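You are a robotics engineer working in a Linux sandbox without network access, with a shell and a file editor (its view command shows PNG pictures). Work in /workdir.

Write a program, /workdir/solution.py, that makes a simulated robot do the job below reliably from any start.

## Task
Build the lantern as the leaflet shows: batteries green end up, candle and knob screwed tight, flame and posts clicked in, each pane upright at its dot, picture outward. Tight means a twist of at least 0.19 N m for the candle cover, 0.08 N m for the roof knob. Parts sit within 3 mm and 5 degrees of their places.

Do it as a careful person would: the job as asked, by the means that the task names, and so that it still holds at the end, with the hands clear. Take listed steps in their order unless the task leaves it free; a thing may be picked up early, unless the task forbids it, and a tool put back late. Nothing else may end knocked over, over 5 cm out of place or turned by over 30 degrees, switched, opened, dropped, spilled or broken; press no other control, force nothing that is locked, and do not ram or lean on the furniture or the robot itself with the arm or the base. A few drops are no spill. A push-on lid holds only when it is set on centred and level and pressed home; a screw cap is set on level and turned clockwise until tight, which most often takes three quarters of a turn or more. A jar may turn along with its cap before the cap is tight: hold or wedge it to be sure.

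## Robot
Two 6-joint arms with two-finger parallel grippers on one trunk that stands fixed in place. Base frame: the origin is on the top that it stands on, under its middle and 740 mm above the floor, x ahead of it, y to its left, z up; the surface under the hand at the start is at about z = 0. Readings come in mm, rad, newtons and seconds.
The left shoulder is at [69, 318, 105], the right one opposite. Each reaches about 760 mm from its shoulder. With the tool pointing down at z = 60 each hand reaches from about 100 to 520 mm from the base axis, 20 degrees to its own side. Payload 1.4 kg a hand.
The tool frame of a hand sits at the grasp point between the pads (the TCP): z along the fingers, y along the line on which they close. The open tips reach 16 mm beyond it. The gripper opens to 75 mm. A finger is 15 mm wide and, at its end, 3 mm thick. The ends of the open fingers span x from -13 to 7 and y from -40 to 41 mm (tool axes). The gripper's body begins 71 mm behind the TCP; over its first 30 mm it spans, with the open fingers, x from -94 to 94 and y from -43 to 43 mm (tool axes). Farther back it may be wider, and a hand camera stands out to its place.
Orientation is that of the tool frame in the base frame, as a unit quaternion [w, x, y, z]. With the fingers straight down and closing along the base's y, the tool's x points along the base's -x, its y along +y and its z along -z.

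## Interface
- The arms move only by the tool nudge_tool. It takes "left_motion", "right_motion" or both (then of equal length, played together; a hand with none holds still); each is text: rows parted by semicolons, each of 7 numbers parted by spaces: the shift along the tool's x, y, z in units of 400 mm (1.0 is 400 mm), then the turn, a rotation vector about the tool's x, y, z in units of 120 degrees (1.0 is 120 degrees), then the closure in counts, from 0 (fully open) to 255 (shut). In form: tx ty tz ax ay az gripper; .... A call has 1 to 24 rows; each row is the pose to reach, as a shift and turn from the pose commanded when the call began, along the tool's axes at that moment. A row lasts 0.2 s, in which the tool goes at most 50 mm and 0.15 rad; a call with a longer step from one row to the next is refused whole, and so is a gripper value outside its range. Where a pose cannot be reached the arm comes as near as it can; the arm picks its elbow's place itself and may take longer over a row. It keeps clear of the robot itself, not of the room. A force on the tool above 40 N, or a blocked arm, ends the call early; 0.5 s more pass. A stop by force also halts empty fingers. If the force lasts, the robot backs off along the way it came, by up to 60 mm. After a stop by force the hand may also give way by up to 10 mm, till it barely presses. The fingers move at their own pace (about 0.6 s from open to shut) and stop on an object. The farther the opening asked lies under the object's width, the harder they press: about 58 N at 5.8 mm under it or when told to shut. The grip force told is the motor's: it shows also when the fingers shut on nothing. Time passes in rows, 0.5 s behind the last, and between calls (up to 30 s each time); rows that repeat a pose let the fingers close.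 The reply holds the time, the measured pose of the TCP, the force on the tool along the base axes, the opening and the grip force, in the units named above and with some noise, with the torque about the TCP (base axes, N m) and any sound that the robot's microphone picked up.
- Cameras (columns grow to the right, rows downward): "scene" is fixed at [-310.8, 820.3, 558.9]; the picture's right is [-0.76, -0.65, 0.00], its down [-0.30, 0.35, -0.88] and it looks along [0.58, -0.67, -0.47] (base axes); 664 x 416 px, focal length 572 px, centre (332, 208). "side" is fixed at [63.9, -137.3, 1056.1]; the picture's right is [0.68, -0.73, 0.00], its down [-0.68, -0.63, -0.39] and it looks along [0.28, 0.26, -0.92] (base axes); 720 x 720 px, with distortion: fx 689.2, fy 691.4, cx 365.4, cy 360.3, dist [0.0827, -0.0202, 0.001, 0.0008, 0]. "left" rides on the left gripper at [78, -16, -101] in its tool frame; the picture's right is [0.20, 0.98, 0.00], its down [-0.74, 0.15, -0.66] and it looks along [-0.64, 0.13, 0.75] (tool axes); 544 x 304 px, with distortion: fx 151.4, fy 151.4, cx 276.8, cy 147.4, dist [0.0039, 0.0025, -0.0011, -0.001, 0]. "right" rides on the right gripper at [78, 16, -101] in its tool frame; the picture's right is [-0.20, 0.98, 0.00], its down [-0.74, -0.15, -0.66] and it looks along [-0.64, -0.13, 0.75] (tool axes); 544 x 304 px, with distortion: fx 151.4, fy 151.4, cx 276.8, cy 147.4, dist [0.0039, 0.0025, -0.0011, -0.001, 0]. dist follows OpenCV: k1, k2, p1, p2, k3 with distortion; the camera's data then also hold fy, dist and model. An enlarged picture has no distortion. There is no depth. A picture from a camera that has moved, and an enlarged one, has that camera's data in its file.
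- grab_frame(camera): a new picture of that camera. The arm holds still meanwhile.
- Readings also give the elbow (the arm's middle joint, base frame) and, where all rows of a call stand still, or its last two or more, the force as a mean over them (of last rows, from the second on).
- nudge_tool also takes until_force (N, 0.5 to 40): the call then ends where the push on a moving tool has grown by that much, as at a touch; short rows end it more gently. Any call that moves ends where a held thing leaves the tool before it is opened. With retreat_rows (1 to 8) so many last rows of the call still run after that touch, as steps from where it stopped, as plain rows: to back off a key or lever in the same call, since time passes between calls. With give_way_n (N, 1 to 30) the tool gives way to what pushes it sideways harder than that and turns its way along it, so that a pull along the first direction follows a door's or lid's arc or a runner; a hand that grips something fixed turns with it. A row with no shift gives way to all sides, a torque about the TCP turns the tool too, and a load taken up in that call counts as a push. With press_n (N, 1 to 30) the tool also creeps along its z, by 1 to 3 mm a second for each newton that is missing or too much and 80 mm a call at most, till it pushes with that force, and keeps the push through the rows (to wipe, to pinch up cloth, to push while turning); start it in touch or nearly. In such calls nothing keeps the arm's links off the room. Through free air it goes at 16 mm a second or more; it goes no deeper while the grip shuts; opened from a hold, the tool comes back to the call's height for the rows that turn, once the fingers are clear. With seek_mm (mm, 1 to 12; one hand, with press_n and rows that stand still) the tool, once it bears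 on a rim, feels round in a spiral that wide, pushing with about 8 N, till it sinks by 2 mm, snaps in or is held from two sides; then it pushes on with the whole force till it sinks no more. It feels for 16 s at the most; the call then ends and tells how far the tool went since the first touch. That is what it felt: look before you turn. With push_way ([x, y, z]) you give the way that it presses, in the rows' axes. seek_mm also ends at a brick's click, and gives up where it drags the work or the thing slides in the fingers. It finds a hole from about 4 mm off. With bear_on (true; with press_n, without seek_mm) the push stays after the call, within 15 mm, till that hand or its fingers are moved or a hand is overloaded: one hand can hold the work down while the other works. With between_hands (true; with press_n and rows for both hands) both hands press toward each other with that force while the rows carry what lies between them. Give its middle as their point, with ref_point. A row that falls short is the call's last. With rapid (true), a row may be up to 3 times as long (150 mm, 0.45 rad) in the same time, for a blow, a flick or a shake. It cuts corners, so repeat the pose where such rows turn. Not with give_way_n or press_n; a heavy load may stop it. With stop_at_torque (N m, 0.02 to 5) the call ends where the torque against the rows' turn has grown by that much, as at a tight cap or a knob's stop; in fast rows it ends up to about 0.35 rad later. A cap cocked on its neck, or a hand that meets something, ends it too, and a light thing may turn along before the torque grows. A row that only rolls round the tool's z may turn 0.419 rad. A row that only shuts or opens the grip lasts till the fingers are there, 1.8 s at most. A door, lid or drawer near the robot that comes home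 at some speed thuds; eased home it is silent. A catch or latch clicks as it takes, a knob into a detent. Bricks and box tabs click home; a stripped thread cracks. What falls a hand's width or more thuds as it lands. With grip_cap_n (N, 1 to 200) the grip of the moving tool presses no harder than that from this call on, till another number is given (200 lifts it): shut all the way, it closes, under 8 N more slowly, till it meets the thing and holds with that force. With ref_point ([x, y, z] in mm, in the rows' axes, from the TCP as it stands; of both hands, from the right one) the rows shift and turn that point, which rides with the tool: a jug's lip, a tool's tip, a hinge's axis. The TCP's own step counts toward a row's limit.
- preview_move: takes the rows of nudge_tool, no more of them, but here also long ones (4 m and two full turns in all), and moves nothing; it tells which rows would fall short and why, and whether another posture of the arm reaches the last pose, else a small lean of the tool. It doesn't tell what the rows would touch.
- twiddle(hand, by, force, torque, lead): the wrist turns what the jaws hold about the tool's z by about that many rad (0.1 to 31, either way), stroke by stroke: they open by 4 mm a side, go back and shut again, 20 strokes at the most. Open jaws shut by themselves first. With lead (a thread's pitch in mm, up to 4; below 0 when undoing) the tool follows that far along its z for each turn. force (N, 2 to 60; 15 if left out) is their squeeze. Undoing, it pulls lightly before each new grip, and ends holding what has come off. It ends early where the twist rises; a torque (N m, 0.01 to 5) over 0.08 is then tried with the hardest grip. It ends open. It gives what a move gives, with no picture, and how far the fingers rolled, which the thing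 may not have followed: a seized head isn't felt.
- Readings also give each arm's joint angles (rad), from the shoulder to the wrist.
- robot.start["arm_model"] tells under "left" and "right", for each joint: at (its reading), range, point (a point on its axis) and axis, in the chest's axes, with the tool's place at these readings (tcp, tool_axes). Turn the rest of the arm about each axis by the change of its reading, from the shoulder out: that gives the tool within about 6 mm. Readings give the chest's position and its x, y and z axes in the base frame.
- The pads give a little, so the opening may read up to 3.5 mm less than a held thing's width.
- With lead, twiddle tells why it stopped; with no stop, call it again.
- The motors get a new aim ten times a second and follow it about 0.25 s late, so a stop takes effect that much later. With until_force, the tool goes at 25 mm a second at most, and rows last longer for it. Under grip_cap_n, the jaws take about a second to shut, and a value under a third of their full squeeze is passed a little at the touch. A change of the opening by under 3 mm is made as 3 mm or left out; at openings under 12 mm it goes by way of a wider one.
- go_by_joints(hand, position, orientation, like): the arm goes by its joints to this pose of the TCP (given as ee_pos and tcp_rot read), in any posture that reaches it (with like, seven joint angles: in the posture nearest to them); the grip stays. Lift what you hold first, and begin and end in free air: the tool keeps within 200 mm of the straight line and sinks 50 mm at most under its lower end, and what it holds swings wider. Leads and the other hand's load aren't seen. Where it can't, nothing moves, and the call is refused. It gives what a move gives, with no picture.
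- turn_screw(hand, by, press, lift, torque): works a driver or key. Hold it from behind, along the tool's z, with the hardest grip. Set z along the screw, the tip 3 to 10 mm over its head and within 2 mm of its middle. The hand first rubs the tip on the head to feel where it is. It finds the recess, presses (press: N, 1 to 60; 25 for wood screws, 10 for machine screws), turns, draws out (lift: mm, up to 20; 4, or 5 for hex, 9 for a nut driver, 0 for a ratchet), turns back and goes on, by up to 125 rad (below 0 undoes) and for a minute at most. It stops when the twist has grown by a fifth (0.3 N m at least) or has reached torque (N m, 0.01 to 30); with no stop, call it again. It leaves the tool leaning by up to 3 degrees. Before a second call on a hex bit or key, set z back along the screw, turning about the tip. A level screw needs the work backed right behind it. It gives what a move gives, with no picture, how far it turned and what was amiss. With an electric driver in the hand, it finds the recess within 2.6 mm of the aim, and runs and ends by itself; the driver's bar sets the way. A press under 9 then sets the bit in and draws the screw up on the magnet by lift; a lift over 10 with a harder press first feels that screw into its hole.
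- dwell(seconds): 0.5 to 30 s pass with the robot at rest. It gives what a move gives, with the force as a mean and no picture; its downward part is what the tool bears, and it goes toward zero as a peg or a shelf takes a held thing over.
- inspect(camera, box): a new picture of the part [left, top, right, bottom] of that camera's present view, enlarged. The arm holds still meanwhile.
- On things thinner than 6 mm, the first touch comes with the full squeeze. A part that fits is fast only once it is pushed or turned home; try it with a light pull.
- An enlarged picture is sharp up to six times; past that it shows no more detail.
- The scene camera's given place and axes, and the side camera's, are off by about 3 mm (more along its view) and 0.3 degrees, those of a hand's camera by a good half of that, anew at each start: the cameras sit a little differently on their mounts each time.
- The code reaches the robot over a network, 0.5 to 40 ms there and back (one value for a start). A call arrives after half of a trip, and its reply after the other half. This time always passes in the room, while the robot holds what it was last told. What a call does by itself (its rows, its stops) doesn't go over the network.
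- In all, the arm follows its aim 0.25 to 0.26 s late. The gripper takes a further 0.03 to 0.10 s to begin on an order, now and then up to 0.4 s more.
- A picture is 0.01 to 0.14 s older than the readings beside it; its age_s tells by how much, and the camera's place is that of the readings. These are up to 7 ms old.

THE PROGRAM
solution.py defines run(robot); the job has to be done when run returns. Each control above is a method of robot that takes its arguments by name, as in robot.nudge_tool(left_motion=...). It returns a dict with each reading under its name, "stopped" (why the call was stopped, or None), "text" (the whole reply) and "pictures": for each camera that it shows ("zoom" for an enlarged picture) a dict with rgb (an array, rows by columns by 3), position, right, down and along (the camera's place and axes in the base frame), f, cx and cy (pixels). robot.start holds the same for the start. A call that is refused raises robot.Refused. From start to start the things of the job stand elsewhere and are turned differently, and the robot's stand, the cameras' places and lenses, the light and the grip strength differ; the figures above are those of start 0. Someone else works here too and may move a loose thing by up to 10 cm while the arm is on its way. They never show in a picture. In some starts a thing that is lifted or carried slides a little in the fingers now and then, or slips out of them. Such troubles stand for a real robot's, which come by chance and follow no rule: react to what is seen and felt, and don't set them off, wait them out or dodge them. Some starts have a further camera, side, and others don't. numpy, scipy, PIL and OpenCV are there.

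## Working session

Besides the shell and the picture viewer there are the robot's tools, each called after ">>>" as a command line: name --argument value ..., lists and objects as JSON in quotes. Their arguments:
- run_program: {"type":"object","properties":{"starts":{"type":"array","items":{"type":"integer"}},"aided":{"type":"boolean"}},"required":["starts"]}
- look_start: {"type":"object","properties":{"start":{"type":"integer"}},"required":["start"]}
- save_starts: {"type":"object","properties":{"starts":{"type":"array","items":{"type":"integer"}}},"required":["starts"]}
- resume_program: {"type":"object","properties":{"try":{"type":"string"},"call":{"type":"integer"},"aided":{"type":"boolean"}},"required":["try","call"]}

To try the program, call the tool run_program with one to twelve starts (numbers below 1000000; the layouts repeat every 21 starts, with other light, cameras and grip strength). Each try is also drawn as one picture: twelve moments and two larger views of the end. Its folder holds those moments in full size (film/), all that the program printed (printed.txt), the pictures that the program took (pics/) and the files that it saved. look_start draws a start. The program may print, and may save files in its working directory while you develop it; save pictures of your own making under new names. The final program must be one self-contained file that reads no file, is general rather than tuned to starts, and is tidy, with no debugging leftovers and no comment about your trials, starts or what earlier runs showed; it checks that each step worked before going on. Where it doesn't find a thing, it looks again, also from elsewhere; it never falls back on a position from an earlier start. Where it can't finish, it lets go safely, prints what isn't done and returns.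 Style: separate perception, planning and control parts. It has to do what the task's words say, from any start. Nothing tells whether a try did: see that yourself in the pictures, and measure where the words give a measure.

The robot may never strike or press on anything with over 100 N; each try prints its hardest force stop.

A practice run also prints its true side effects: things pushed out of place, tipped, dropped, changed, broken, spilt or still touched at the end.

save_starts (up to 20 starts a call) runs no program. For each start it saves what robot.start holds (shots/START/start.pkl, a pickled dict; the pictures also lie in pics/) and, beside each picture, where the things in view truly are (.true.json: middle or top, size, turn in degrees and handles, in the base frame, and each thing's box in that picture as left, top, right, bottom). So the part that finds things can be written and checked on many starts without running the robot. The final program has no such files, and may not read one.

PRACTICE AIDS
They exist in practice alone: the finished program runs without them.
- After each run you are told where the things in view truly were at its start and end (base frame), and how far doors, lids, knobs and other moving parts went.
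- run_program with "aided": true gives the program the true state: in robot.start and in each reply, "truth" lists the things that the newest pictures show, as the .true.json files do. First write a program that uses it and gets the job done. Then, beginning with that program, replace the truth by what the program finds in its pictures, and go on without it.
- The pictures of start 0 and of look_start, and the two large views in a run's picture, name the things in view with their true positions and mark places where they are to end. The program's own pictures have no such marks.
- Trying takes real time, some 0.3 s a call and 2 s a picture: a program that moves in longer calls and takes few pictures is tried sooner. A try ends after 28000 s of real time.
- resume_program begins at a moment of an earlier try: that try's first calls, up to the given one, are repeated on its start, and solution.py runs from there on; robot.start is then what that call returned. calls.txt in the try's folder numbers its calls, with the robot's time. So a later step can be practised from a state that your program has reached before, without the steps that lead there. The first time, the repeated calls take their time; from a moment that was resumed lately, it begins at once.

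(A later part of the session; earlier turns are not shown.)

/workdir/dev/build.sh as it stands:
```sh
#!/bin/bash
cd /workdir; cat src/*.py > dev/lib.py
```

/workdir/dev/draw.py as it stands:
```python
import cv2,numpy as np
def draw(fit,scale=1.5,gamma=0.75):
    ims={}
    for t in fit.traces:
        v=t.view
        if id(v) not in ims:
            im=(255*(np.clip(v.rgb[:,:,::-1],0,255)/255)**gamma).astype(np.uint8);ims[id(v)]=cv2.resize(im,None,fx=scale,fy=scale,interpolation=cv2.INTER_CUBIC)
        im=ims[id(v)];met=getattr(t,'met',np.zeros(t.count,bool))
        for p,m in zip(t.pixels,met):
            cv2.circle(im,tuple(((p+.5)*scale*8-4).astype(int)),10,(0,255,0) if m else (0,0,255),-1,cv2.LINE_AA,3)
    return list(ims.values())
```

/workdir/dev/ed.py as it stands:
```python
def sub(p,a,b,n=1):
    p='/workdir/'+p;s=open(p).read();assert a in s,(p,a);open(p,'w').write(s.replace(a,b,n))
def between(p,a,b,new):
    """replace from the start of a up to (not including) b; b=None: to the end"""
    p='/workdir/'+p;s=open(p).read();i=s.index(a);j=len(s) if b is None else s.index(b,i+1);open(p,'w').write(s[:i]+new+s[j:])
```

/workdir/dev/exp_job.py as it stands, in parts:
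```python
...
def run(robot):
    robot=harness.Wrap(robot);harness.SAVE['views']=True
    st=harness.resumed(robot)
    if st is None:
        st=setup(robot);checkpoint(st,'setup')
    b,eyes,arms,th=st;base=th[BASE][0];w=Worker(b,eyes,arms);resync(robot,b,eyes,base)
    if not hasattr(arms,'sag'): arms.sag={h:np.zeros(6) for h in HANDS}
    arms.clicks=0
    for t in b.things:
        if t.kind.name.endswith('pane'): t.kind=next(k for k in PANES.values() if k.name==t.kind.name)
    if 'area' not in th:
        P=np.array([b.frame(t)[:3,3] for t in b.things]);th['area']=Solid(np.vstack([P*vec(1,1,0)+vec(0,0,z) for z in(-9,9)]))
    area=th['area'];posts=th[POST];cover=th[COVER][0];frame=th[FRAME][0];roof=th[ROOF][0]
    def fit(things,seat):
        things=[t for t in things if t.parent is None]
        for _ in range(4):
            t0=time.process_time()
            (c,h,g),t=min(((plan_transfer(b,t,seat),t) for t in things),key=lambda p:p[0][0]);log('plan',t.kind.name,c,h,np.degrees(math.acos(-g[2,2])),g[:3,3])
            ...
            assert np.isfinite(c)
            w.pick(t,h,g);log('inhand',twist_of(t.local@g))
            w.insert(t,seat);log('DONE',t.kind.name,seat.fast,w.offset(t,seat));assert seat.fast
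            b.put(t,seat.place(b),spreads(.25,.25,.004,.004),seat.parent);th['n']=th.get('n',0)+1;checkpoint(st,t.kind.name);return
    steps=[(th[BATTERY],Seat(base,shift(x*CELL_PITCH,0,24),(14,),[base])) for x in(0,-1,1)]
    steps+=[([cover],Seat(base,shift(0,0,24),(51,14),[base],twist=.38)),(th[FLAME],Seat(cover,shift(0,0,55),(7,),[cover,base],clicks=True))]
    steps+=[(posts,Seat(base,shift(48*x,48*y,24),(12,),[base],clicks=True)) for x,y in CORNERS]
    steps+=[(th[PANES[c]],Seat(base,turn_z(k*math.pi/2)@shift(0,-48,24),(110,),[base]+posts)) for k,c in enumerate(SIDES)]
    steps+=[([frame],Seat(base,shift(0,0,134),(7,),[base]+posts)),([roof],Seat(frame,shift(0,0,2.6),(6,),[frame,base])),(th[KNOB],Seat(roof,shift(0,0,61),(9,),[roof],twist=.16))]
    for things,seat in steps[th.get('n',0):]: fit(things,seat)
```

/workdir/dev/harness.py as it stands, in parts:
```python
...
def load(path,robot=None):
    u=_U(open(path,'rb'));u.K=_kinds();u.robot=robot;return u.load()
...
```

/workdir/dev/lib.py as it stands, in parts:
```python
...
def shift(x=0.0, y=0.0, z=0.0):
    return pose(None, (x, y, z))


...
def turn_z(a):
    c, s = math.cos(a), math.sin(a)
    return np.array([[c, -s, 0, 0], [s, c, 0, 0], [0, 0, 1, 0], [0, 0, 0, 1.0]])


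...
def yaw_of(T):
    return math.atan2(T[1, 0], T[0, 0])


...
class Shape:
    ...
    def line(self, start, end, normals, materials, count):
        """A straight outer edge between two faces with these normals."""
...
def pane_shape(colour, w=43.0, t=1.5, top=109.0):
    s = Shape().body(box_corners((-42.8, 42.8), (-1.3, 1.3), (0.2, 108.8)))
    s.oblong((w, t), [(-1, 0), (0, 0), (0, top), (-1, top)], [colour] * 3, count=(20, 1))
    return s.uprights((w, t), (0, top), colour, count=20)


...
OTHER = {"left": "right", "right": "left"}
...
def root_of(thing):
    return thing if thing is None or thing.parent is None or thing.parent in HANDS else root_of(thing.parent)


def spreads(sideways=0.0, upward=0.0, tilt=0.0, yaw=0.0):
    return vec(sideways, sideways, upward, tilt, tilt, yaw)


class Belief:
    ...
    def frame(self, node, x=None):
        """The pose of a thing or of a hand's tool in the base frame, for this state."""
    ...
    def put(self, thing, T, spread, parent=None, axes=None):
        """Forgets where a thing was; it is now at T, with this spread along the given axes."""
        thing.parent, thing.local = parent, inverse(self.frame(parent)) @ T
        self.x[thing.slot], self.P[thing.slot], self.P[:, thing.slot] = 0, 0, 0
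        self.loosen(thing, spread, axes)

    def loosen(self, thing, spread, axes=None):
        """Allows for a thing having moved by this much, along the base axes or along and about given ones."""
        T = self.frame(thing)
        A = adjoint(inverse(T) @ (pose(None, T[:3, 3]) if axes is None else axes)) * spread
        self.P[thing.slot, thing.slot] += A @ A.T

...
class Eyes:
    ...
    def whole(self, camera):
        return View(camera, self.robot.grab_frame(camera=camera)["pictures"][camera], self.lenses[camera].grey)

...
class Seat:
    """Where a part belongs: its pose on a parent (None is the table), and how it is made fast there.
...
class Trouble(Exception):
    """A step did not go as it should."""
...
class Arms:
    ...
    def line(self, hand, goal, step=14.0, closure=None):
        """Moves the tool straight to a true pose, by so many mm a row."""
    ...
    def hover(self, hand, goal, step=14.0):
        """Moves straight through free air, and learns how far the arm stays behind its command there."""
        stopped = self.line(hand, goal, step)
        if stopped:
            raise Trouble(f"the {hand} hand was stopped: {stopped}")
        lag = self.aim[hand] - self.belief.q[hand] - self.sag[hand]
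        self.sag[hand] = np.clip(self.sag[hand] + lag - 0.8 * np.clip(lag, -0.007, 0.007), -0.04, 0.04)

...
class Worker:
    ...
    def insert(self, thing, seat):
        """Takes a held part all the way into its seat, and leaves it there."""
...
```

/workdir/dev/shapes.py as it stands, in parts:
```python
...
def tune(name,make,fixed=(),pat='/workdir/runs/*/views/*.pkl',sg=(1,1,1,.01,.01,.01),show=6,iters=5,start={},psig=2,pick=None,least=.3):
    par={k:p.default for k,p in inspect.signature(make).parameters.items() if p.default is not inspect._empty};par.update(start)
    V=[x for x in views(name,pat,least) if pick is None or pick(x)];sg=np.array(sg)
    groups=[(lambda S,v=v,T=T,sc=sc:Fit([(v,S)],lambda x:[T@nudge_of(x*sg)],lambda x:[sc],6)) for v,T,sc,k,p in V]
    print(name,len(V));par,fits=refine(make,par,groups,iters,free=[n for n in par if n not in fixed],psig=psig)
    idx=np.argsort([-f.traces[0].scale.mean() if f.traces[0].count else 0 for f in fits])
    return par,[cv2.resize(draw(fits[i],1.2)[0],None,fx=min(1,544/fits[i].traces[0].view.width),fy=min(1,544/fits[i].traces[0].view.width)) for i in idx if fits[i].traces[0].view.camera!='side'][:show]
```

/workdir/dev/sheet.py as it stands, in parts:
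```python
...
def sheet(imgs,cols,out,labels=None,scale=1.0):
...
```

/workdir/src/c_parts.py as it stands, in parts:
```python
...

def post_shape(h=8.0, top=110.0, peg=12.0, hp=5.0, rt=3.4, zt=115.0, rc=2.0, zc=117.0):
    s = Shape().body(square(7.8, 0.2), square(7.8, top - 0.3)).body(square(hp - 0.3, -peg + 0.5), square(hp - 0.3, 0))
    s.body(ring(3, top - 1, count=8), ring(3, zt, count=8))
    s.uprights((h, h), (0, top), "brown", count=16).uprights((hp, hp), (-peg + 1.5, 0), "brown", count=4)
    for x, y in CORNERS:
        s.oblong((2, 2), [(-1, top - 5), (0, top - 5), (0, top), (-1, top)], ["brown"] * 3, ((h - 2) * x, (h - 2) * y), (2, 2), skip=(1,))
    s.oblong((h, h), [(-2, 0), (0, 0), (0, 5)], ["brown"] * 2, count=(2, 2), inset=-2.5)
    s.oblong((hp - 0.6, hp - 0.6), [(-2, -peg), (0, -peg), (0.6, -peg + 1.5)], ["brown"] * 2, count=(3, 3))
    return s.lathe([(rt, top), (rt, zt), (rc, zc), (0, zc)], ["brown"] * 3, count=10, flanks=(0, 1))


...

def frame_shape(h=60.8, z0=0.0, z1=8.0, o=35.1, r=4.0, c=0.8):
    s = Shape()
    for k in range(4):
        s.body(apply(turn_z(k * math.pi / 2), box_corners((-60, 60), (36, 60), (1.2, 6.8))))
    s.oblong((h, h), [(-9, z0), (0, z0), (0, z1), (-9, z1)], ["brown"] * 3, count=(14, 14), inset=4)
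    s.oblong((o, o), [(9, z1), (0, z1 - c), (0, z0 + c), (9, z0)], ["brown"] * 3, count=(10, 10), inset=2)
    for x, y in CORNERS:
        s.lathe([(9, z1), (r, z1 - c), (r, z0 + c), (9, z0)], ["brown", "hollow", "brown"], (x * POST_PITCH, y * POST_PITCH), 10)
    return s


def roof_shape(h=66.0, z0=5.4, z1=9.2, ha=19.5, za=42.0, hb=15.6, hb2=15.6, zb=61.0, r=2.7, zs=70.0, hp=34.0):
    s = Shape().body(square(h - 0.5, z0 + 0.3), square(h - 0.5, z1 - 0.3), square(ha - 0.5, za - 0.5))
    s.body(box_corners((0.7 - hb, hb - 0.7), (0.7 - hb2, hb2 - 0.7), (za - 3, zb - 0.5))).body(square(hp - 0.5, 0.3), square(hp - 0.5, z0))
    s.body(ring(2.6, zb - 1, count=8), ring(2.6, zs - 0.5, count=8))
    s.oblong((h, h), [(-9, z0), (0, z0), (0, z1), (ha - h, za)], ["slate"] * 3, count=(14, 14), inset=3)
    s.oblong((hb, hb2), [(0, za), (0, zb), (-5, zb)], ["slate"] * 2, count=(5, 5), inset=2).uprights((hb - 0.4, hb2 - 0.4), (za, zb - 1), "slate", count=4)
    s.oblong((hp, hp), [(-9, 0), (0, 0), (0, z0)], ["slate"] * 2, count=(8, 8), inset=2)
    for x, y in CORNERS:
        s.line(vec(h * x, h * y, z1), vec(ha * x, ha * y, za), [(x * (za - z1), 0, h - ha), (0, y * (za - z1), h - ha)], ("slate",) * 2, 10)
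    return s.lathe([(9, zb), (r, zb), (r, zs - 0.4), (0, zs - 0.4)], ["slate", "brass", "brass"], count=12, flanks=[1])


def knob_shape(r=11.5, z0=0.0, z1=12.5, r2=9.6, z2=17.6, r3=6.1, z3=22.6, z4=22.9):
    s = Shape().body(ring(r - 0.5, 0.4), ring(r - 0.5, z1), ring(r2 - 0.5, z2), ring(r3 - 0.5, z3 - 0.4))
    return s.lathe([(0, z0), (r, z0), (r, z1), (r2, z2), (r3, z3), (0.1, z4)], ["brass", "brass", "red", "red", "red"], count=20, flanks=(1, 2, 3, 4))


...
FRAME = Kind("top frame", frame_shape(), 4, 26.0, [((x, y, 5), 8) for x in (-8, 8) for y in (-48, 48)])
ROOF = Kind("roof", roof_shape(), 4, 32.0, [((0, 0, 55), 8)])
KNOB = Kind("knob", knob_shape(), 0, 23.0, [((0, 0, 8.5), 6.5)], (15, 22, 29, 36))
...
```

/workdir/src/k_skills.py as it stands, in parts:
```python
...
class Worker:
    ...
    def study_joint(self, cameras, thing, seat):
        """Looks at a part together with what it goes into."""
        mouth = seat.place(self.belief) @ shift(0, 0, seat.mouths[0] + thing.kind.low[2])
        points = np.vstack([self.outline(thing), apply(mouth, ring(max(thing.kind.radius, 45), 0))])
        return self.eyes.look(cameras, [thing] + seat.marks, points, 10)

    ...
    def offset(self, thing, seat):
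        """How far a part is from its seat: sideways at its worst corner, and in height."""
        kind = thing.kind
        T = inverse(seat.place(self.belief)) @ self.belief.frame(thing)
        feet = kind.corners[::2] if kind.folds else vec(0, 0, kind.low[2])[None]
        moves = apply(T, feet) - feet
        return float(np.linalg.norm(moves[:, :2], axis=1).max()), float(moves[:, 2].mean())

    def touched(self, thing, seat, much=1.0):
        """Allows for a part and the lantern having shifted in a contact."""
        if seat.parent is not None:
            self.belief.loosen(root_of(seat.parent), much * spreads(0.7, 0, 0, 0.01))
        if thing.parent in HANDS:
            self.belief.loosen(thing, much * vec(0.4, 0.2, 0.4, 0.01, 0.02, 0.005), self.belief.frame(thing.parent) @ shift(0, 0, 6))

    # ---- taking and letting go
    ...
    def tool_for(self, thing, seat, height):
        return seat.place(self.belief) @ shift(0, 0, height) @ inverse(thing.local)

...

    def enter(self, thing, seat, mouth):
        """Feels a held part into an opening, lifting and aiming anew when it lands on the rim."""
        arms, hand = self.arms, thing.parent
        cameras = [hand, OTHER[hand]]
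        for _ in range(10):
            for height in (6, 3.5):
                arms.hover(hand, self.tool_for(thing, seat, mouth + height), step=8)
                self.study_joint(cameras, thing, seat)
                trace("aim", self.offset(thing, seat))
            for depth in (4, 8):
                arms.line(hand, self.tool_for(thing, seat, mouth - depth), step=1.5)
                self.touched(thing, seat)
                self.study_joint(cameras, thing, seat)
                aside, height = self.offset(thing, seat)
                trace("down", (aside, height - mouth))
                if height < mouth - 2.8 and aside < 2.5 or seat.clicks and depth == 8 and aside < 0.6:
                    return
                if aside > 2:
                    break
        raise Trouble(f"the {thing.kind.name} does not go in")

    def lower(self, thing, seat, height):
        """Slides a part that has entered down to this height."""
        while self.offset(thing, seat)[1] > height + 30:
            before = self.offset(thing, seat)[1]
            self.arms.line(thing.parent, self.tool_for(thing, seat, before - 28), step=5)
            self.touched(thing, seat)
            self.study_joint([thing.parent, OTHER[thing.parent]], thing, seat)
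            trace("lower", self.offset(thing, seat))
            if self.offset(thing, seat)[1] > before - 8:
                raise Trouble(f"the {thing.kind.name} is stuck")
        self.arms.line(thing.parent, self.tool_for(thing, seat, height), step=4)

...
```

View /workdir/runs/026_start0/film.png

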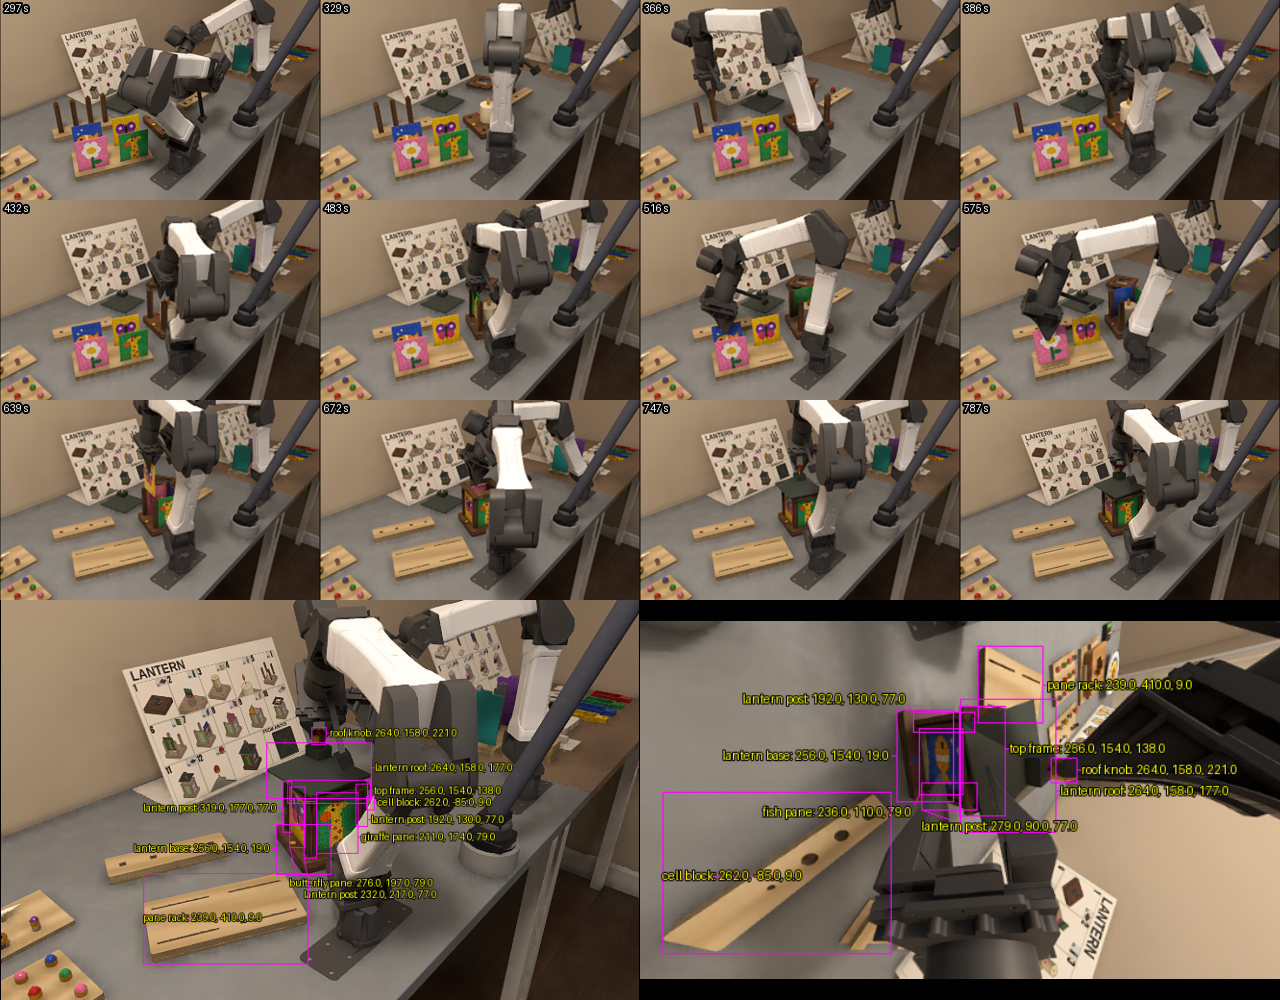

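```bash
cd /workdir && dev/lg 190 | sed -n '/CP 797/,$p' | head -60 | cut -c1-170; ls runs/026_start0/dbg | sed -n '/^08[12]/p' | tr '\n' ' '; cat dev/sheet.py
```

```text
=== CP 797 t711 real566 cpu11 roof
plan knob 4.313626537977382 left 29.00000000000007 [-2.77 4.79 19.51]
lantern 4.813626537977382 stopover 8.015290225621467 cpu 1.7351705769999999
 c798 t715.8 right rows13 pos [266.1, -300.1, 326.9] F [-0.1, -1.8, -3.0] M [-0.01, -0.08, 0.07] w 35.0 0.0 
 c799 t718.7 left rows12 pos [310.4, -140.0, 67.6] F [-1.5, 3.2, 0.0] M [0.02, 0.04, 0.06] w 40.4 0.1 
 v0800_122 left f634 knob:0.85 n [47] chi 0.2
 c801 t719.7 left rows2 pos [309.7, -141.8, 58.7] F [0.5, -1.2, 0.5] M [0.01, 0.02, 0.02] w 40.4 0.1 
 v0802_123 left f625 knob:0.79 n [47] chi 0.5
 c803 t720.7 left rows2 pos [309.9, -141.7, 39.8] F [2.7, -3.9, 1.5] M [0.07, 0.02, 0.0] w 40.4 0.1 
 v0804_124 left f620 knob:0.81 n [47] chi 1.2
 c805 t721.9 left rows3 pos [309.4, -142.4, 30.6] F [-0.4, -0.8, 1.7] M [0.03, -0.03, 0.01] w 40.4 0.0 
 v0806_125 left f611 knob:0.81 n [47] chi 0.4
 c807 t722.9 left rows1 pos [309.5, -142.2, 29.8] F [0.5, 0.8, 0.7] M [0.01, -0.01, 0.02] w 22.8 58.1 
 c808 t724.5 left rows5 pos [309.8, -140.5, 63.8] F [0.9, -2.0, -1.3] M [0.01, -0.02, 0.02] w 22.8 57.7 
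 v0809_126 left f611 knob:0.90 n [31] chi 0.1
inhand [ 1.59 0.03 1.4 -0. 0. 0. ]
 c810 t727.5 left rows12 pos [249.5, 153.7, 245.5] F [3.7, 1.1, 4.3] M [0.0, 0.05, -0.06] w 22.8 57.7 
 v0811_127 left f404 knob:0.97 roof:0.65 n [31, 68] chi 0.7
 c812 t730.8 right rows13 pos [211.6, 57.3, 196.4] F [-1.5, -2.6, -1.4] M [0.03, -0.08, -0.01] w 35.0 0.1 
 v0813_128 right f490 knob:0.65 roof:0.61 n [20, 67] chi 2.1
 c814 t731.8 left rows2 pos [248.5, 154.9, 236.9] F [-2.1, -0.7, -0.3] M [0.08, 0.04, 0.06] w 22.8 58.4 
 v0815_129 left f437 knob:0.97 roof:0.65 n [31, 65] chi 0.7
 v0816_130 right f489 knob:0.71 roof:0.51 n [17, 75] chi 2.6
 aim [ 1.55 16.68]
 c817 t732.8 left rows1 pos [249.1, 154.6, 233.9] F [-0.5, 0.8, -0.8] M [-0.04, 0.04, 0.01] w 22.8 57.8 
 v0818_131 left f446 knob:0.97 roof:0.66 n [31, 65] chi 0.6
 v0819_132 right f489 knob:0.88 roof:0.56 n [16, 71] chi 1.1
 aim [ 0.76 13.89]
 c820 t734.7 left rows6 pos [249.9, 154.4, 226.9] F [0.5, -0.5, 1.8] M [0.11, 0.04, 0.06] w 22.8 57.7 
 v0821_133 left f477 knob:0.94 roof:0.71 n [31, 56] chi 1.1
 v0822_134 right f492 knob:0.75 roof:0.60 n [16, 62] chi 1.2
 down [ 0.71 -2.14]
 c823 t736.2 left rows4 pos [249.3, 153.7, 226.5] F [0.2, 0.6, 4.6] M [0.11, 0.08, 0.0] w 22.8 58.5 
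 v0824_135 left f480 knob:0.90 roof:0.58 n [31, 57] chi 0.3
 v0825_136 right f489 knob:0.75 roof:0.67 n [16, 63] chi 0.7
 down [ 0.63 -2. ]
 c826 t737.3 left rows2 pos [248.6, 154.2, 231.7] F [-0.6, 0.7, -4.3] M [-0.01, -0.03, 0.02] w 22.8 58.1 
 v0827_137 left f456 knob:0.84 roof:0.53 n [32, 62] chi 1.3
 jolted roof 0.16417910447761194 0.6666666666666666
 v0828_138 right f489 knob:0.44 roof:0.67 n [16, 67] chi 3.3
 aim [ 8.88 10.51]
 c829 t738.4 left rows2 pos [252.2, 159.8, 234.4] F [-3.6, -0.6, -1.6] M [0.09, 0.04, 0.09] w 22.8 57.9 
 v0830_139 left f453 knob:0.84 roof:0.22 n [32, 67] chi 0.1
 v0831_140 right f507 knob:0.83 roof:0.16 n [18, 67] chi 1.9
 aim [ 3.58 13.7 ]
 c832 t740.6 left rows7 pos [253.3, 160.9, 233.8] F [-1.1, -0.6, 3.8] M [0.18, 0.07, 0.01] w 22.8 57.9 
 v0833_141 left f448 knob:0.71 roof:0.27 n [32, 64] chi 0.3
 v0834_142 right f507 knob:0.79 roof:0.16 n [19, 69] chi 0.9
 down [2.17 4.61]
 c835 t741.5 left rows1 pos [253.6, 161.0, 234.5] F [-0.7, 0.8, -0.3] M [-0.01, 0.03, -0.07] w 22.8 57.9 
 v0836_143 left f439 knob:0.90 roof:0.21 n [31, 67] chi 0.2
 v0837_144 right f504 knob:0.84 roof:0.11 n [19, 70] chi 0.2
 aim [ 1.9 14.59]
 c838 t742.5 left rows1 pos [254.4, 163.1, 234.2] F [0.8, -1.7, -0.2] M [0.0, 0.0, -0.02] w 22.8 58.3 
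 v0839_145 left f444 knob:0.81 roof:0.23 n [31, 66] chi 0.2
 v0840_146 right f507 knob:1.00 roof:0.22 n [19, 73] chi 0.1
 aim [ 0.31 14.28]
 c841 t744.8 left rows7 pos [253.7, 163.5, 233.3] F [-1.2, -2.1, 7.6] M [0.22, 0.11, 0.09] w 22.8 58.4 
 v0842_147 left f456 knob:0.84 roof:0.23 n [31, 66] chi 0.3
 v0843_148 right f507 knob:0.84 roof:0.15 n [19, 68] chi 0.1
0811_127.jpg 0813_128.jpg 0815_129.jpg 0816_130.jpg 0818_131.jpg 0819_132.jpg 0821_133.jpg 0822_134.jpg 0824_135.jpg 0825_136.jpg 0827_137.jpg 0828_138.jpg import sys,cv2,numpy as np
def sheet(imgs,cols,out,labels=None,scale=1.0):
    ims=[]
    for i,im in enumerate(imgs):
        if isinstance(im,str): im=cv2.imread(im)
        if im is None: continue
        if scale!=1: im=cv2.resize(im,None,fx=scale,fy=scale,interpolation=cv2.INTER_CUBIC if scale>1 else cv2.INTER_AREA)
        im=im.copy()
        if labels: cv2.putText(im,str(labels[i]),(5,20),0,0.6,(0,255,255),2)
        ims.append(im)
    h=max(i.shape[0] for i in ims); w=max(i.shape[1] for i in ims)
    rows=(len(ims)+cols-1)//cols
    S=np.zeros((rows*h,cols*w,3),np.uint8)
    for k,im in enumerate(ims):
        S[k//cols*h:k//cols*h+im.shape[0],k%cols*w:k%cols*w+im.shape[1]]=im
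    cv2.imwrite(out,S)
if __name__=='__main__':
    sheet(sys.argv[4:],int(sys.argv[2]),sys.argv[1],[s[-22:] for s in sys.argv[4:]],float(sys.argv[3]))
```

```bash
cd /workdir/runs/026_start0/dbg && python3 ../../../dev/sheet.py /workdir/view/a.jpg 2 0.8 0818_131.jpg 0819_132.jpg 0824_135.jpg 0825_136.jpg 0827_137.jpg 0828_138.jpg
```

```text
(no output)
```

View /workdir/view/a.jpg

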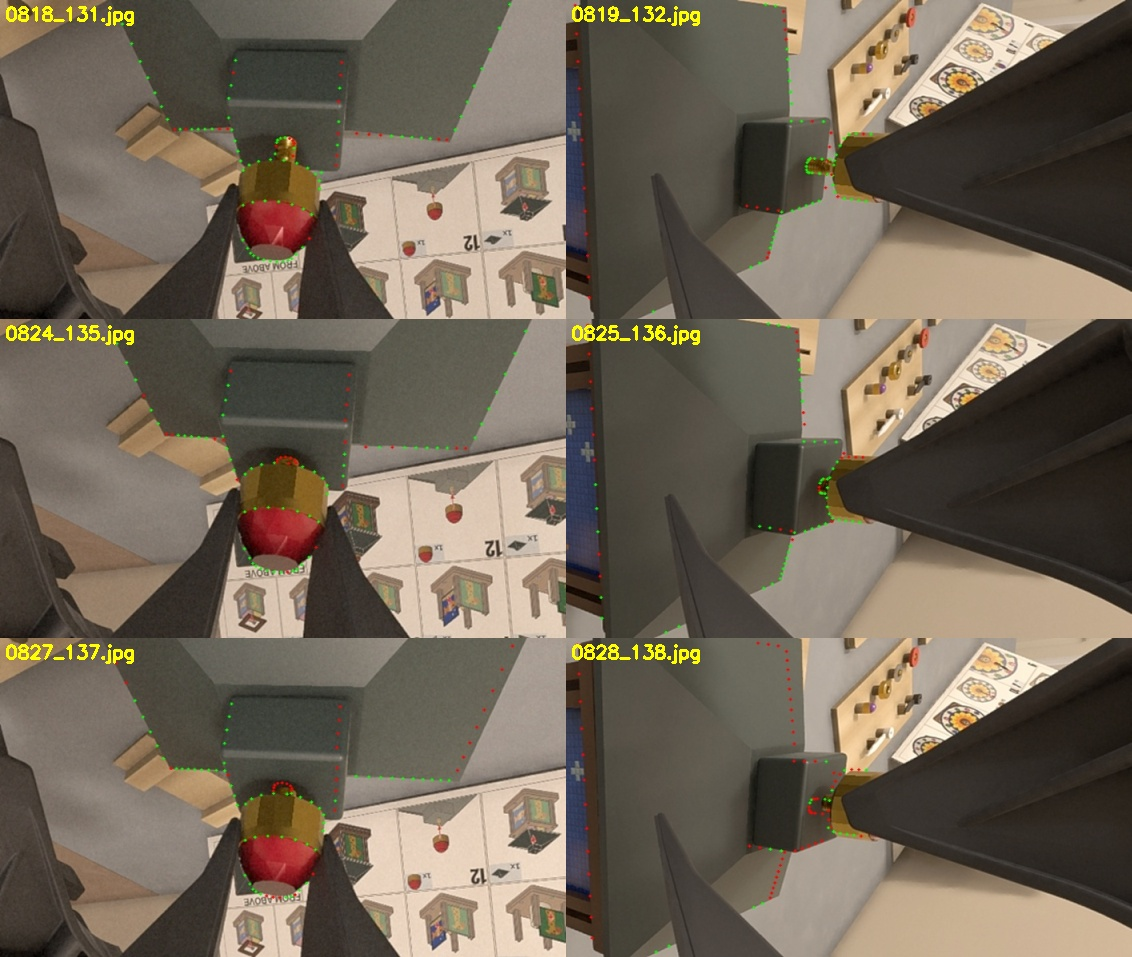

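```bash
cd /workdir && cat dev/shapes.py dev/refine.py; ls runs/026_start0/views | wc -l
```

```text
import sys,glob,pickle,inspect
from lib import *
import lib
from refine import refine
from draw import draw
from sheet import sheet
def views(name,pat='/workdir/runs/*/views/*.pkl',least=.3,limit=60):
    out=[]
    for p in sorted(glob.glob(pat)):
        v,L=pickle.load(open(p,'rb'))
        for k,(n,T,s,c,sc) in enumerate(L):
            if name in n and s>=least and c>=8 and np.isfinite(T).all():
                v.rgb=v.rgb.astype(np.float32);out.append((v,T,sc,k,p))
    return out[::max(1,len(out)//limit)]
def tune(name,make,fixed=(),pat='/workdir/runs/*/views/*.pkl',sg=(1,1,1,.01,.01,.01),show=6,iters=5,start={},psig=2,pick=None,least=.3):
    par={k:p.default for k,p in inspect.signature(make).parameters.items() if p.default is not inspect._empty};par.update(start)
    V=[x for x in views(name,pat,least) if pick is None or pick(x)];sg=np.array(sg)
    groups=[(lambda S,v=v,T=T,sc=sc:Fit([(v,S)],lambda x:[T@nudge_of(x*sg)],lambda x:[sc],6)) for v,T,sc,k,p in V]
    print(name,len(V));par,fits=refine(make,par,groups,iters,free=[n for n in par if n not in fixed],psig=psig)
    idx=np.argsort([-f.traces[0].scale.mean() if f.traces[0].count else 0 for f in fits])
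    return par,[cv2.resize(draw(fits[i],1.2)[0],None,fx=min(1,544/fits[i].traces[0].view.width),fy=min(1,544/fits[i].traces[0].view.width)) for i in idx if fits[i].traces[0].view.camera!='side'][:show]
import numpy as np
from lib import *
from scipy.spatial import cKDTree
def refine(make,par,groups,iters=3,free=None,psig=1.0,verbose=True):
    """groups: list of functions shape->Fit (sights using that shape get refined)."""
    par=dict(par);names=[n for n in par if free is None or n in free];p0=np.array([par[n] for n in names])
    for it in range(iters):
        S=make(**par);Sp=[make(**{**par,n:par[n]+1e-3}) for n in names]
        H=np.eye(len(names))/psig**2;b=(p0-np.array([par[n] for n in names]))/psig**2;fits=[];res=[]
        for g in groups:
            f=g(S);fits.append(f)
            if not f.live or max(f.support)<.4: continue
            Js=[]
            for k in f.live:
                t=f.traces[k];J=np.zeros((t.count,len(names)))
                if f.sights[k][1] is S:
                    eye=inverse(t.T)[:3,3]
                    for j,s in enumerate(Sp):
                        P=s.edges(eye)[:,:3];d,i=cKDTree(P).query(t.local)
                        J[:,j]=np.where(d<.02,((t.view.project(apply(t.T,P[i]))-t.pixels)*t.normal).sum(1)*1e3,0)
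                Js.append(J)
            Js=np.vstack(Js);miss=f.found-f.moves[:,None]
            w=f.merit*np.exp(-.5*(miss/np.maximum(1.2,f.noise[:,None]*1.3))**2);w=w/(w.sum(1,keepdims=True)+.04)
            W=w.sum(1);r=(w*miss).sum(1)/(W+1e-9);res+=list(r[W>.5]);W=W/f.noise**2
            A=f.J.T@(W[:,None]*f.J)+np.eye(len(f.x));B=f.J.T@(W[:,None]*Js);ba=f.J.T@(W*r)-f.x
            H+=Js.T@(W[:,None]*Js)-B.T@np.linalg.solve(A,B);b+=Js.T@(W*r)-B.T@np.linalg.solve(A,ba)
        d=np.linalg.solve(H,b)
        for n,v in zip(names,d): par[n]+=v
        if verbose and it in(0,iters-1): print('rms %.2f sup %.2f'%(np.sqrt(np.mean(np.square(res))),np.mean([np.average(f.support,weights=np.array(f.counts)+1e-6) for f in fits])),' '.join('%s=%.2f(%.2f)'%(n,par[n],s) for n,s in zip(names,np.sqrt(np.diag(np.linalg.inv(H))))))
    return par,fits
202
```

```bash
cd /workdir/dev && cat > /tmp/t.py <<'EOF'
import sys;sys.path.insert(0,'/workdir/dev')
from shapes import *
ims=[]
pat='/workdir/runs/02[56]*/views/*.pkl'
ok=lambda x:int(x[4].split('/')[-1][:4])<826
for name,make,fixed in(('roof',roof_shape,('z0',)),('top frame',frame_shape,('z0',)),('post',post_shape,('h',)),('giraffe',lambda w=43.,t=1.5,top=109.:pane_shape('green',w,t,top),()),('knob',knob_shape,('z0',))):
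    p,i=tune(name,make,fixed,pat,pick=ok,show=4);ims+=i if name in('roof','top frame') else []
sheet(ims,3,'/workdir/view/a.jpg',scale=.75)
EOF
python3 /tmp/t.py
```

```text
roof 27
rms 1.03 sup 0.72 h=65.73(0.15) z1=9.70(0.29) ha=18.89(1.64) za=41.14(1.16) hb=16.07(0.06) hb2=16.22(0.09) zb=59.98(0.17) r=2.61(0.06) zs=68.87(0.19) hp=34.00(2.00)
rms 0.61 sup 0.85 h=65.69(0.15) z1=9.70(0.28) ha=18.62(1.67) za=40.66(1.11) hb=16.58(0.06) hb2=16.76(0.08) zb=59.11(0.16) r=2.50(0.06) zs=68.02(0.18) hp=34.00(2.00)
top frame 25
rms 0.55 sup 0.91 h=60.74(0.09) z1=7.81(0.15) o=35.13(0.06) r=3.86(0.04) c=0.53(0.09)
rms 0.50 sup 0.91 h=60.73(0.09) z1=7.74(0.15) o=35.16(0.06) r=3.83(0.04) c=0.46(0.09)
post 70
rms 0.66 sup 0.90 top=109.71(0.16) peg=10.97(0.39) hp=5.05(0.11) rt=3.50(0.05) zt=114.94(0.22) rc=2.29(0.18) zc=116.76(0.22)
rms 0.63 sup 0.91 top=109.66(0.16) peg=10.58(0.38) hp=5.14(0.11) rt=3.64(0.05) zt=114.77(0.23) rc=2.41(0.17) zc=116.70(0.21)
giraffe 21
rms 0.42 sup 0.91 w=43.12(0.09) t=1.42(0.08) top=108.93(0.19)
rms 0.41 sup 0.91 w=43.15(0.09) t=1.37(0.08) top=108.93(0.18)
knob 15
rms 0.88 sup 0.89 r=11.45(0.06) z1=12.34(0.12) r2=8.99(0.48) z2=18.28(0.85) r3=5.72(0.26) z3=22.72(0.21) z4=22.90(2.00)
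rms 0.70 sup 0.89 r=11.34(0.06) z1=12.33(0.12) r2=8.82(0.50) z2=18.36(0.89) r3=5.67(0.26) z3=22.79(0.21) z4=22.90(2.00)
```

View /workdir/view/a.jpg

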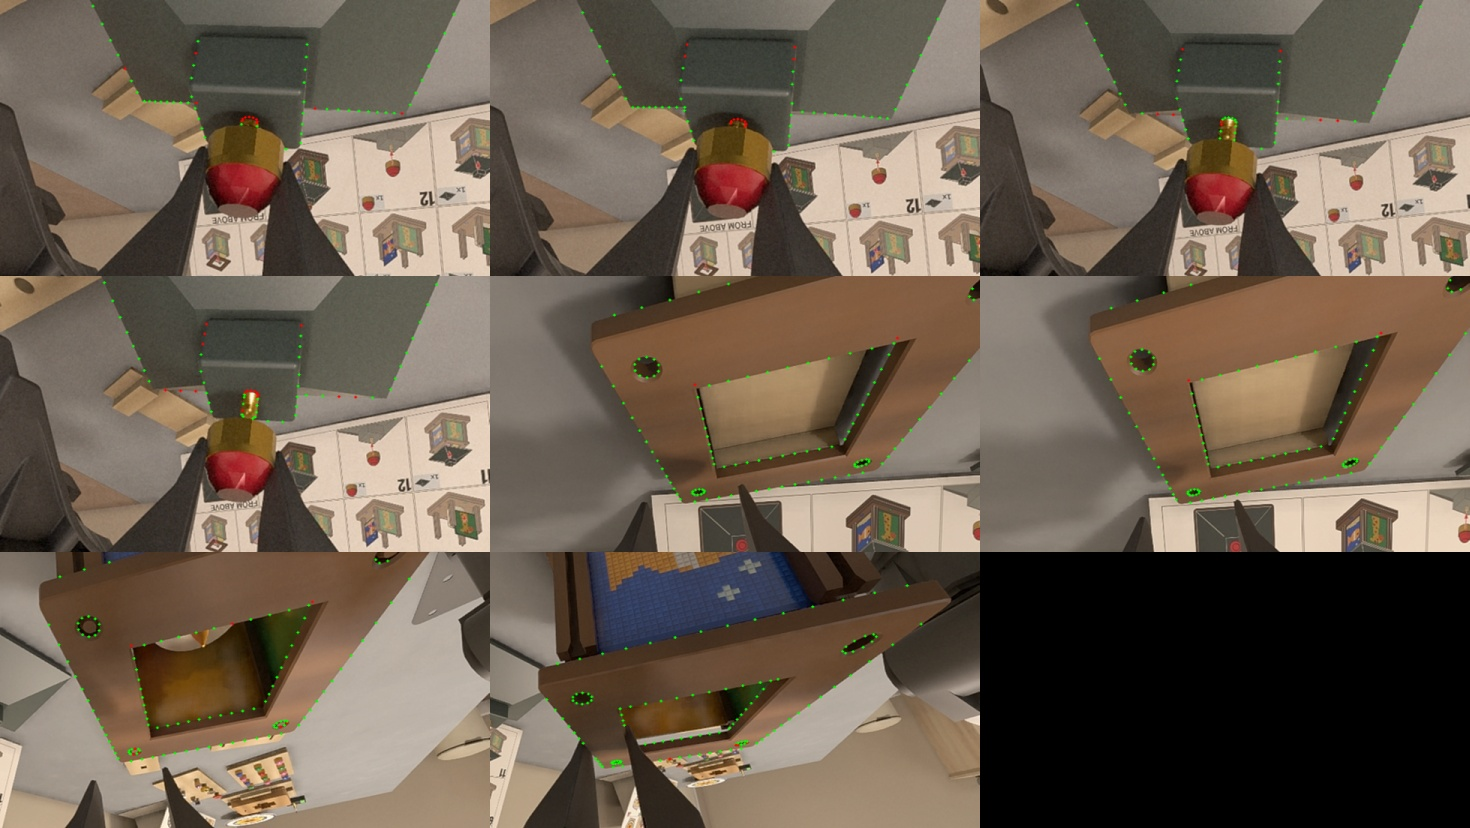

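```bash
cd /workdir/dev && cat > /tmp/t.py <<'EOF'
import sys;sys.path.insert(0,'/workdir/dev')
from shapes import *
ims=[]
pat='/workdir/runs/02[56]*/views/*.pkl'
ok=lambda x:int(x[4].split('/')[-1][:4])<826
p,i=tune('roof',roof_shape,('zs',),pat,pick=ok,show=40,iters=14,start=dict(z0=7.4,z1=11.7,za=42.7,hb=16.7,hb2=16.7,zb=61.1,zs=70,r=2.5),psig=3,least=.2)
sheet(i[::3],3,'/workdir/view/a.jpg',scale=.75)
EOF
python3 /tmp/t.py; python3 - <<'EOF'
import json
for t in json.load(open('/workdir/shots/0/pics/000_side.true.json'))['things']:
    if t['name'] in('lantern roof','top frame'): print(t)
EOF
```

```text
roof 27
rms 0.68 sup 0.84 h=65.51(0.15) z0=7.34(0.22) z1=11.36(0.23) ha=19.06(2.50) za=42.03(1.67) hb=16.54(0.06) hb2=16.70(0.08) zb=60.64(0.14) r=2.42(0.06) hp=34.00(3.00)
rms 0.60 sup 0.86 h=65.55(0.14) z0=7.13(0.22) z1=10.99(0.23) ha=18.86(2.51) za=41.73(1.65) hb=16.54(0.06) hb2=16.72(0.08) zb=60.31(0.14) r=2.27(0.06) hp=34.00(3.00)
{'name': 'top frame', 'centre': [469.0, -102.0, 22.0], 'size': [122.0, 122.0, 8.0], 'yaw': -74.0, 'tilt': 0, 'foot_top_z': [18.0, 26.0], 'box': [479, 377, 583, 479]}
{'name': 'lantern roof', 'centre': [475.0, 148.0, 35.0], 'size': [132.0, 132.0, 70.0], 'yaw': -83.0, 'tilt': 0, 'foot_top_z': [0.0, 70.0], 'box': [357, 279, 466, 380]}
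```

View /workdir/view/a.jpg

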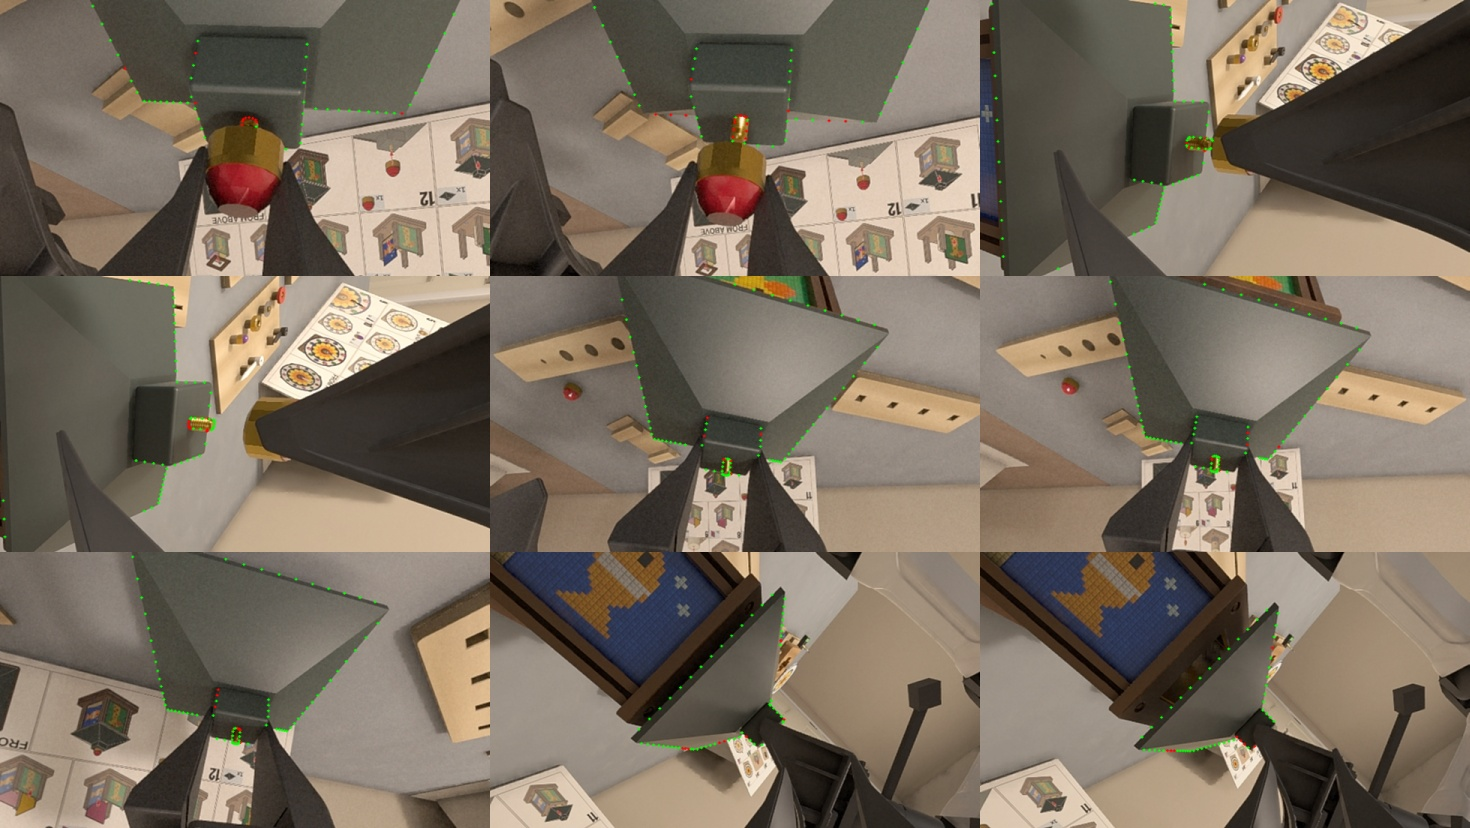

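```bash
cd /workdir && cat > /tmp/e1.py <<'EOF'
import sys;sys.path.insert(0,'/workdir/dev')
from ed import *
p='src/c_parts.py'
sub(p,'h=66.0, z0=5.4, z1=9.2, ha=19.5, za=42.0, hb=15.6, hb2=15.6, zb=61.0, r=2.7, zs=70.0, hp=34.0','h=65.7, z0=6.5, z1=10.4, ha=19.0, za=41.5, hb=16.65, hb2=16.65, zb=60.0, r=2.4, zs=69.7, hp=34.0')
sub(p,'roof_shape(), 4, 32.0, [((0, 0, 55), 8)])','roof_shape(), 4, 33.5, [((0, 0, 54), 8)])')
sub(p,'h=60.8, z0=0.0, z1=8.0, o=35.1, r=4.0, c=0.8','h=60.75, z0=0.0, z1=7.9, o=35.15, r=3.85, c=0.5')
sub(p,'r=11.5, z0=0.0, z1=12.5, r2=9.6, z2=17.6, r3=6.1, z3=22.6','r=11.4, z0=0.0, z1=12.4, r2=9.1, z2=18.2, r3=5.8, z3=22.7')
sub(p,'hp=5.0, rt=3.4, zt=115.0, rc=2.0, zc=117.0','hp=5.0, rt=3.5, zt=115.0, rc=2.3, zc=116.9')
p='src/k_skills.py'
sub(p,'''            self.belief.loosen(root_of(seat.parent), much * spreads(0.7, 0, 0, 0.01))
''','''            self.belief.loosen(root_of(seat.parent), much * spreads(0.7, 0, 0, 0.01))
            if seat.parent.kind in (FRAME, ROOF):
                self.belief.loosen(seat.parent, much * spreads(0.2, 0.4, 0.003, 0.003))
''')
between(p,'    def enter(self','    def lower(self','''    def enter(self, thing, seat, mouth):
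        """Feels a held part into an opening, lifting and aiming anew when it lands on the rim."""
        arms, hand = self.arms, thing.parent
        cameras, shallow = [hand, OTHER[hand]], thing.kind is KNOB
        for attempt in range(10):
            for height in (2.5, 3.5) if attempt and shallow else (6, 3.5):
                arms.hover(hand, self.tool_for(thing, seat, mouth + height), step=8)
                self.touched(thing, seat, 3 * (attempt and shallow))
                self.study_joint(cameras, thing, seat)
                aside, height = self.offset(thing, seat)
                trace("aim", (aside, height - mouth))
                if attempt and shallow and height < mouth - 0.5:
                    return
            for depth in (4, 8):
                arms.line(hand, self.tool_for(thing, seat, mouth - depth), step=1.5)
                self.touched(thing, seat)
                self.study_joint(cameras, thing, seat)
                aside, height = self.offset(thing, seat)
                trace("down", (aside, height - mouth))
                if height < mouth - 2.8 and aside < 2.5 or shallow and height < mouth - 0.8 and aside < 1.5:
                    return
                if depth == 8 and aside < 0.6 and (seat.clicks or shallow):
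                    return
                if aside > 2:
                    break
        raise Trouble(f"the {thing.kind.name} does not go in")

''')
sub('dev/exp_job.py','Seat(frame,shift(0,0,2.6),(6,)','Seat(frame,shift(0,0,1.5),(6.5,)')
sub('dev/exp_job.py','Seat(roof,shift(0,0,61),(9,)','Seat(roof,shift(0,0,60),(9.7,)')
sub('dev/exp_job.py','    arms.clicks=0\n','''    arms.clicks=0
    if th.get('n')==15: b.put(th[ROOF][0],b.frame(th[FRAME][0])@shift(0,0,1.5)@turn_z(yaw_of(th[ROOF][0].local)),spreads(.7,1,.004,.01),th[FRAME][0]);eyes.whole('scene');log([t for t in robot.truth if 'roof' in t['name']])
''')
EOF
python3 /tmp/e1.py && dev/build.sh && cp dev/exp_job.py solution.py; echo "026_start0 797" > dev/resume.txt
```

```text
(no output)
```

>>> resume_program --try "026_start0" --call 797 --aided true

```text
start 0: the program crashed; ended at 854 s after 140 calls; force stops 0; side effects: none; picture: runs/027_start0/film.png
truly, at the start (base frame, mm): lantern base middle [221.0, 150.0, 19.0], turned -102.0 degrees; battery middle [282.0, -222.0, 25.0], turned -90.0 degrees; battery middle [339.0, 188.0, 25.0], turned -105.0 degrees; battery middle [167.0, 41.0, 25.0], turned -52.0 degrees; giraffe pane middle [173.0, 376.0, 60.0], turned -118.0 degrees; fish pane middle [304.0, 443.0, 60.0], turned -118.0 degrees; flower pane middle [234.0, 480.0, 60.0], turned -118.0 degrees; butterfly pane middle [248.0, 337.0, 60.0], turned -118.0 degrees; top frame middle [469.0, -102.0, 22.0], turned -74.0 degrees; lantern roof middle [475.0, 148.0, 35.0], turned -83.0 degrees; candle cover middle [103.0, -57.0, 31.0], turned -174.0 degrees; flame tip middle [330.0, -76.0, 6.0], turned 18.0 degrees; lantern post middle [463.0, 445.0, 71.0], turned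 -114.0 degrees; lantern post middle [443.0, 397.0, 71.0], turned -114.0 degrees; lantern post middle [422.0, 350.0, 71.0], turned -114.0 degrees; lantern post middle [401.0, 302.0, 71.0], turned -114.0 degrees
truly, at the end (base frame, mm): lantern base middle [255.0, 154.0, 19.0], turned -115.0 degrees; giraffe pane middle [211.0, 174.0, 79.0], turned -115.0 degrees; fish pane middle [235.0, 110.0, 79.0], turned -24.0 degrees; flower pane middle [298.0, 134.0, 79.0], turned 65.0 degrees; butterfly pane middle [275.0, 197.0, 79.0], turned 155.0 degrees; top frame middle [497.0, 7.0, 13.0], turned -67.0 degrees; lantern roof middle [280.0, 156.0, 170.0], turned -121.0 degrees; candle cover middle [255.0, 154.0, 56.0], turned 10.0 degrees; flame tip middle [255.0, 154.0, 97.0], turned 168.0 degrees; lantern post middle [231.0, 217.0, 77.0], turned 156.0 degrees; lantern post middle [319.0, 177.0, 77.0], turned -115.0 degrees; lantern post middle [279.0, 90.0, 77.0], turned -115.0 degrees; lantern post middle [191.0, 130.0, 77.0], turned -115.0 degrees; roof knob middle [280.0, 157.0, 212.0], turned -59.0 degrees; cell block middle [262.0, -85.0, 9.0], turned -90.0 degrees; frame rest middle [469.0, -102.0, 9.0], turned -74.0 degrees
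Traceback (most recent call last):
  File "solution.py", line 41, in run
    for things,seat in steps[th.get('n',0):]: fit(things,seat)
                                              ~~~^^^^^^^^^^^^^
  File "solution.py", line 34, in fit
    w.insert(t,seat);log('DONE',t.kind.name,seat.fast,w.offset(t,seat));assert seat.fast
    ~~~~~~~~^^^^^^^^
  File "/workdir/dev/lib.py", line 1948, in insert
    self.fasten(thing, seat)
    ~~~~~~~~~~~^^^^^^^^^^^^^
  File "/workdir/dev/lib.py", line 1934, in fasten
    seat.fast = self.screw(thing, seat) if seat.twist else self.push_home(thing, seat)
                ~~~~~~~~~~^^^^^^^^^^^^^
  File "/workdir/dev/lib.py", line 2032, in screw
    self.regrip(thing, seat, room)
    ~~~~~~~~~~~^^^^^^^^^^^^^^^^^^^
  File "/workdir/dev/lib.py", line 2015, in regrip
    self.shut(thing, hand)
    ~~~~~~~~~^^^^^^^^^^^^^
  File "/workdir/dev/lib.py", line 1821, in shut
    raise Lost(thing)
lib.Lost: lost sight of the knob
```

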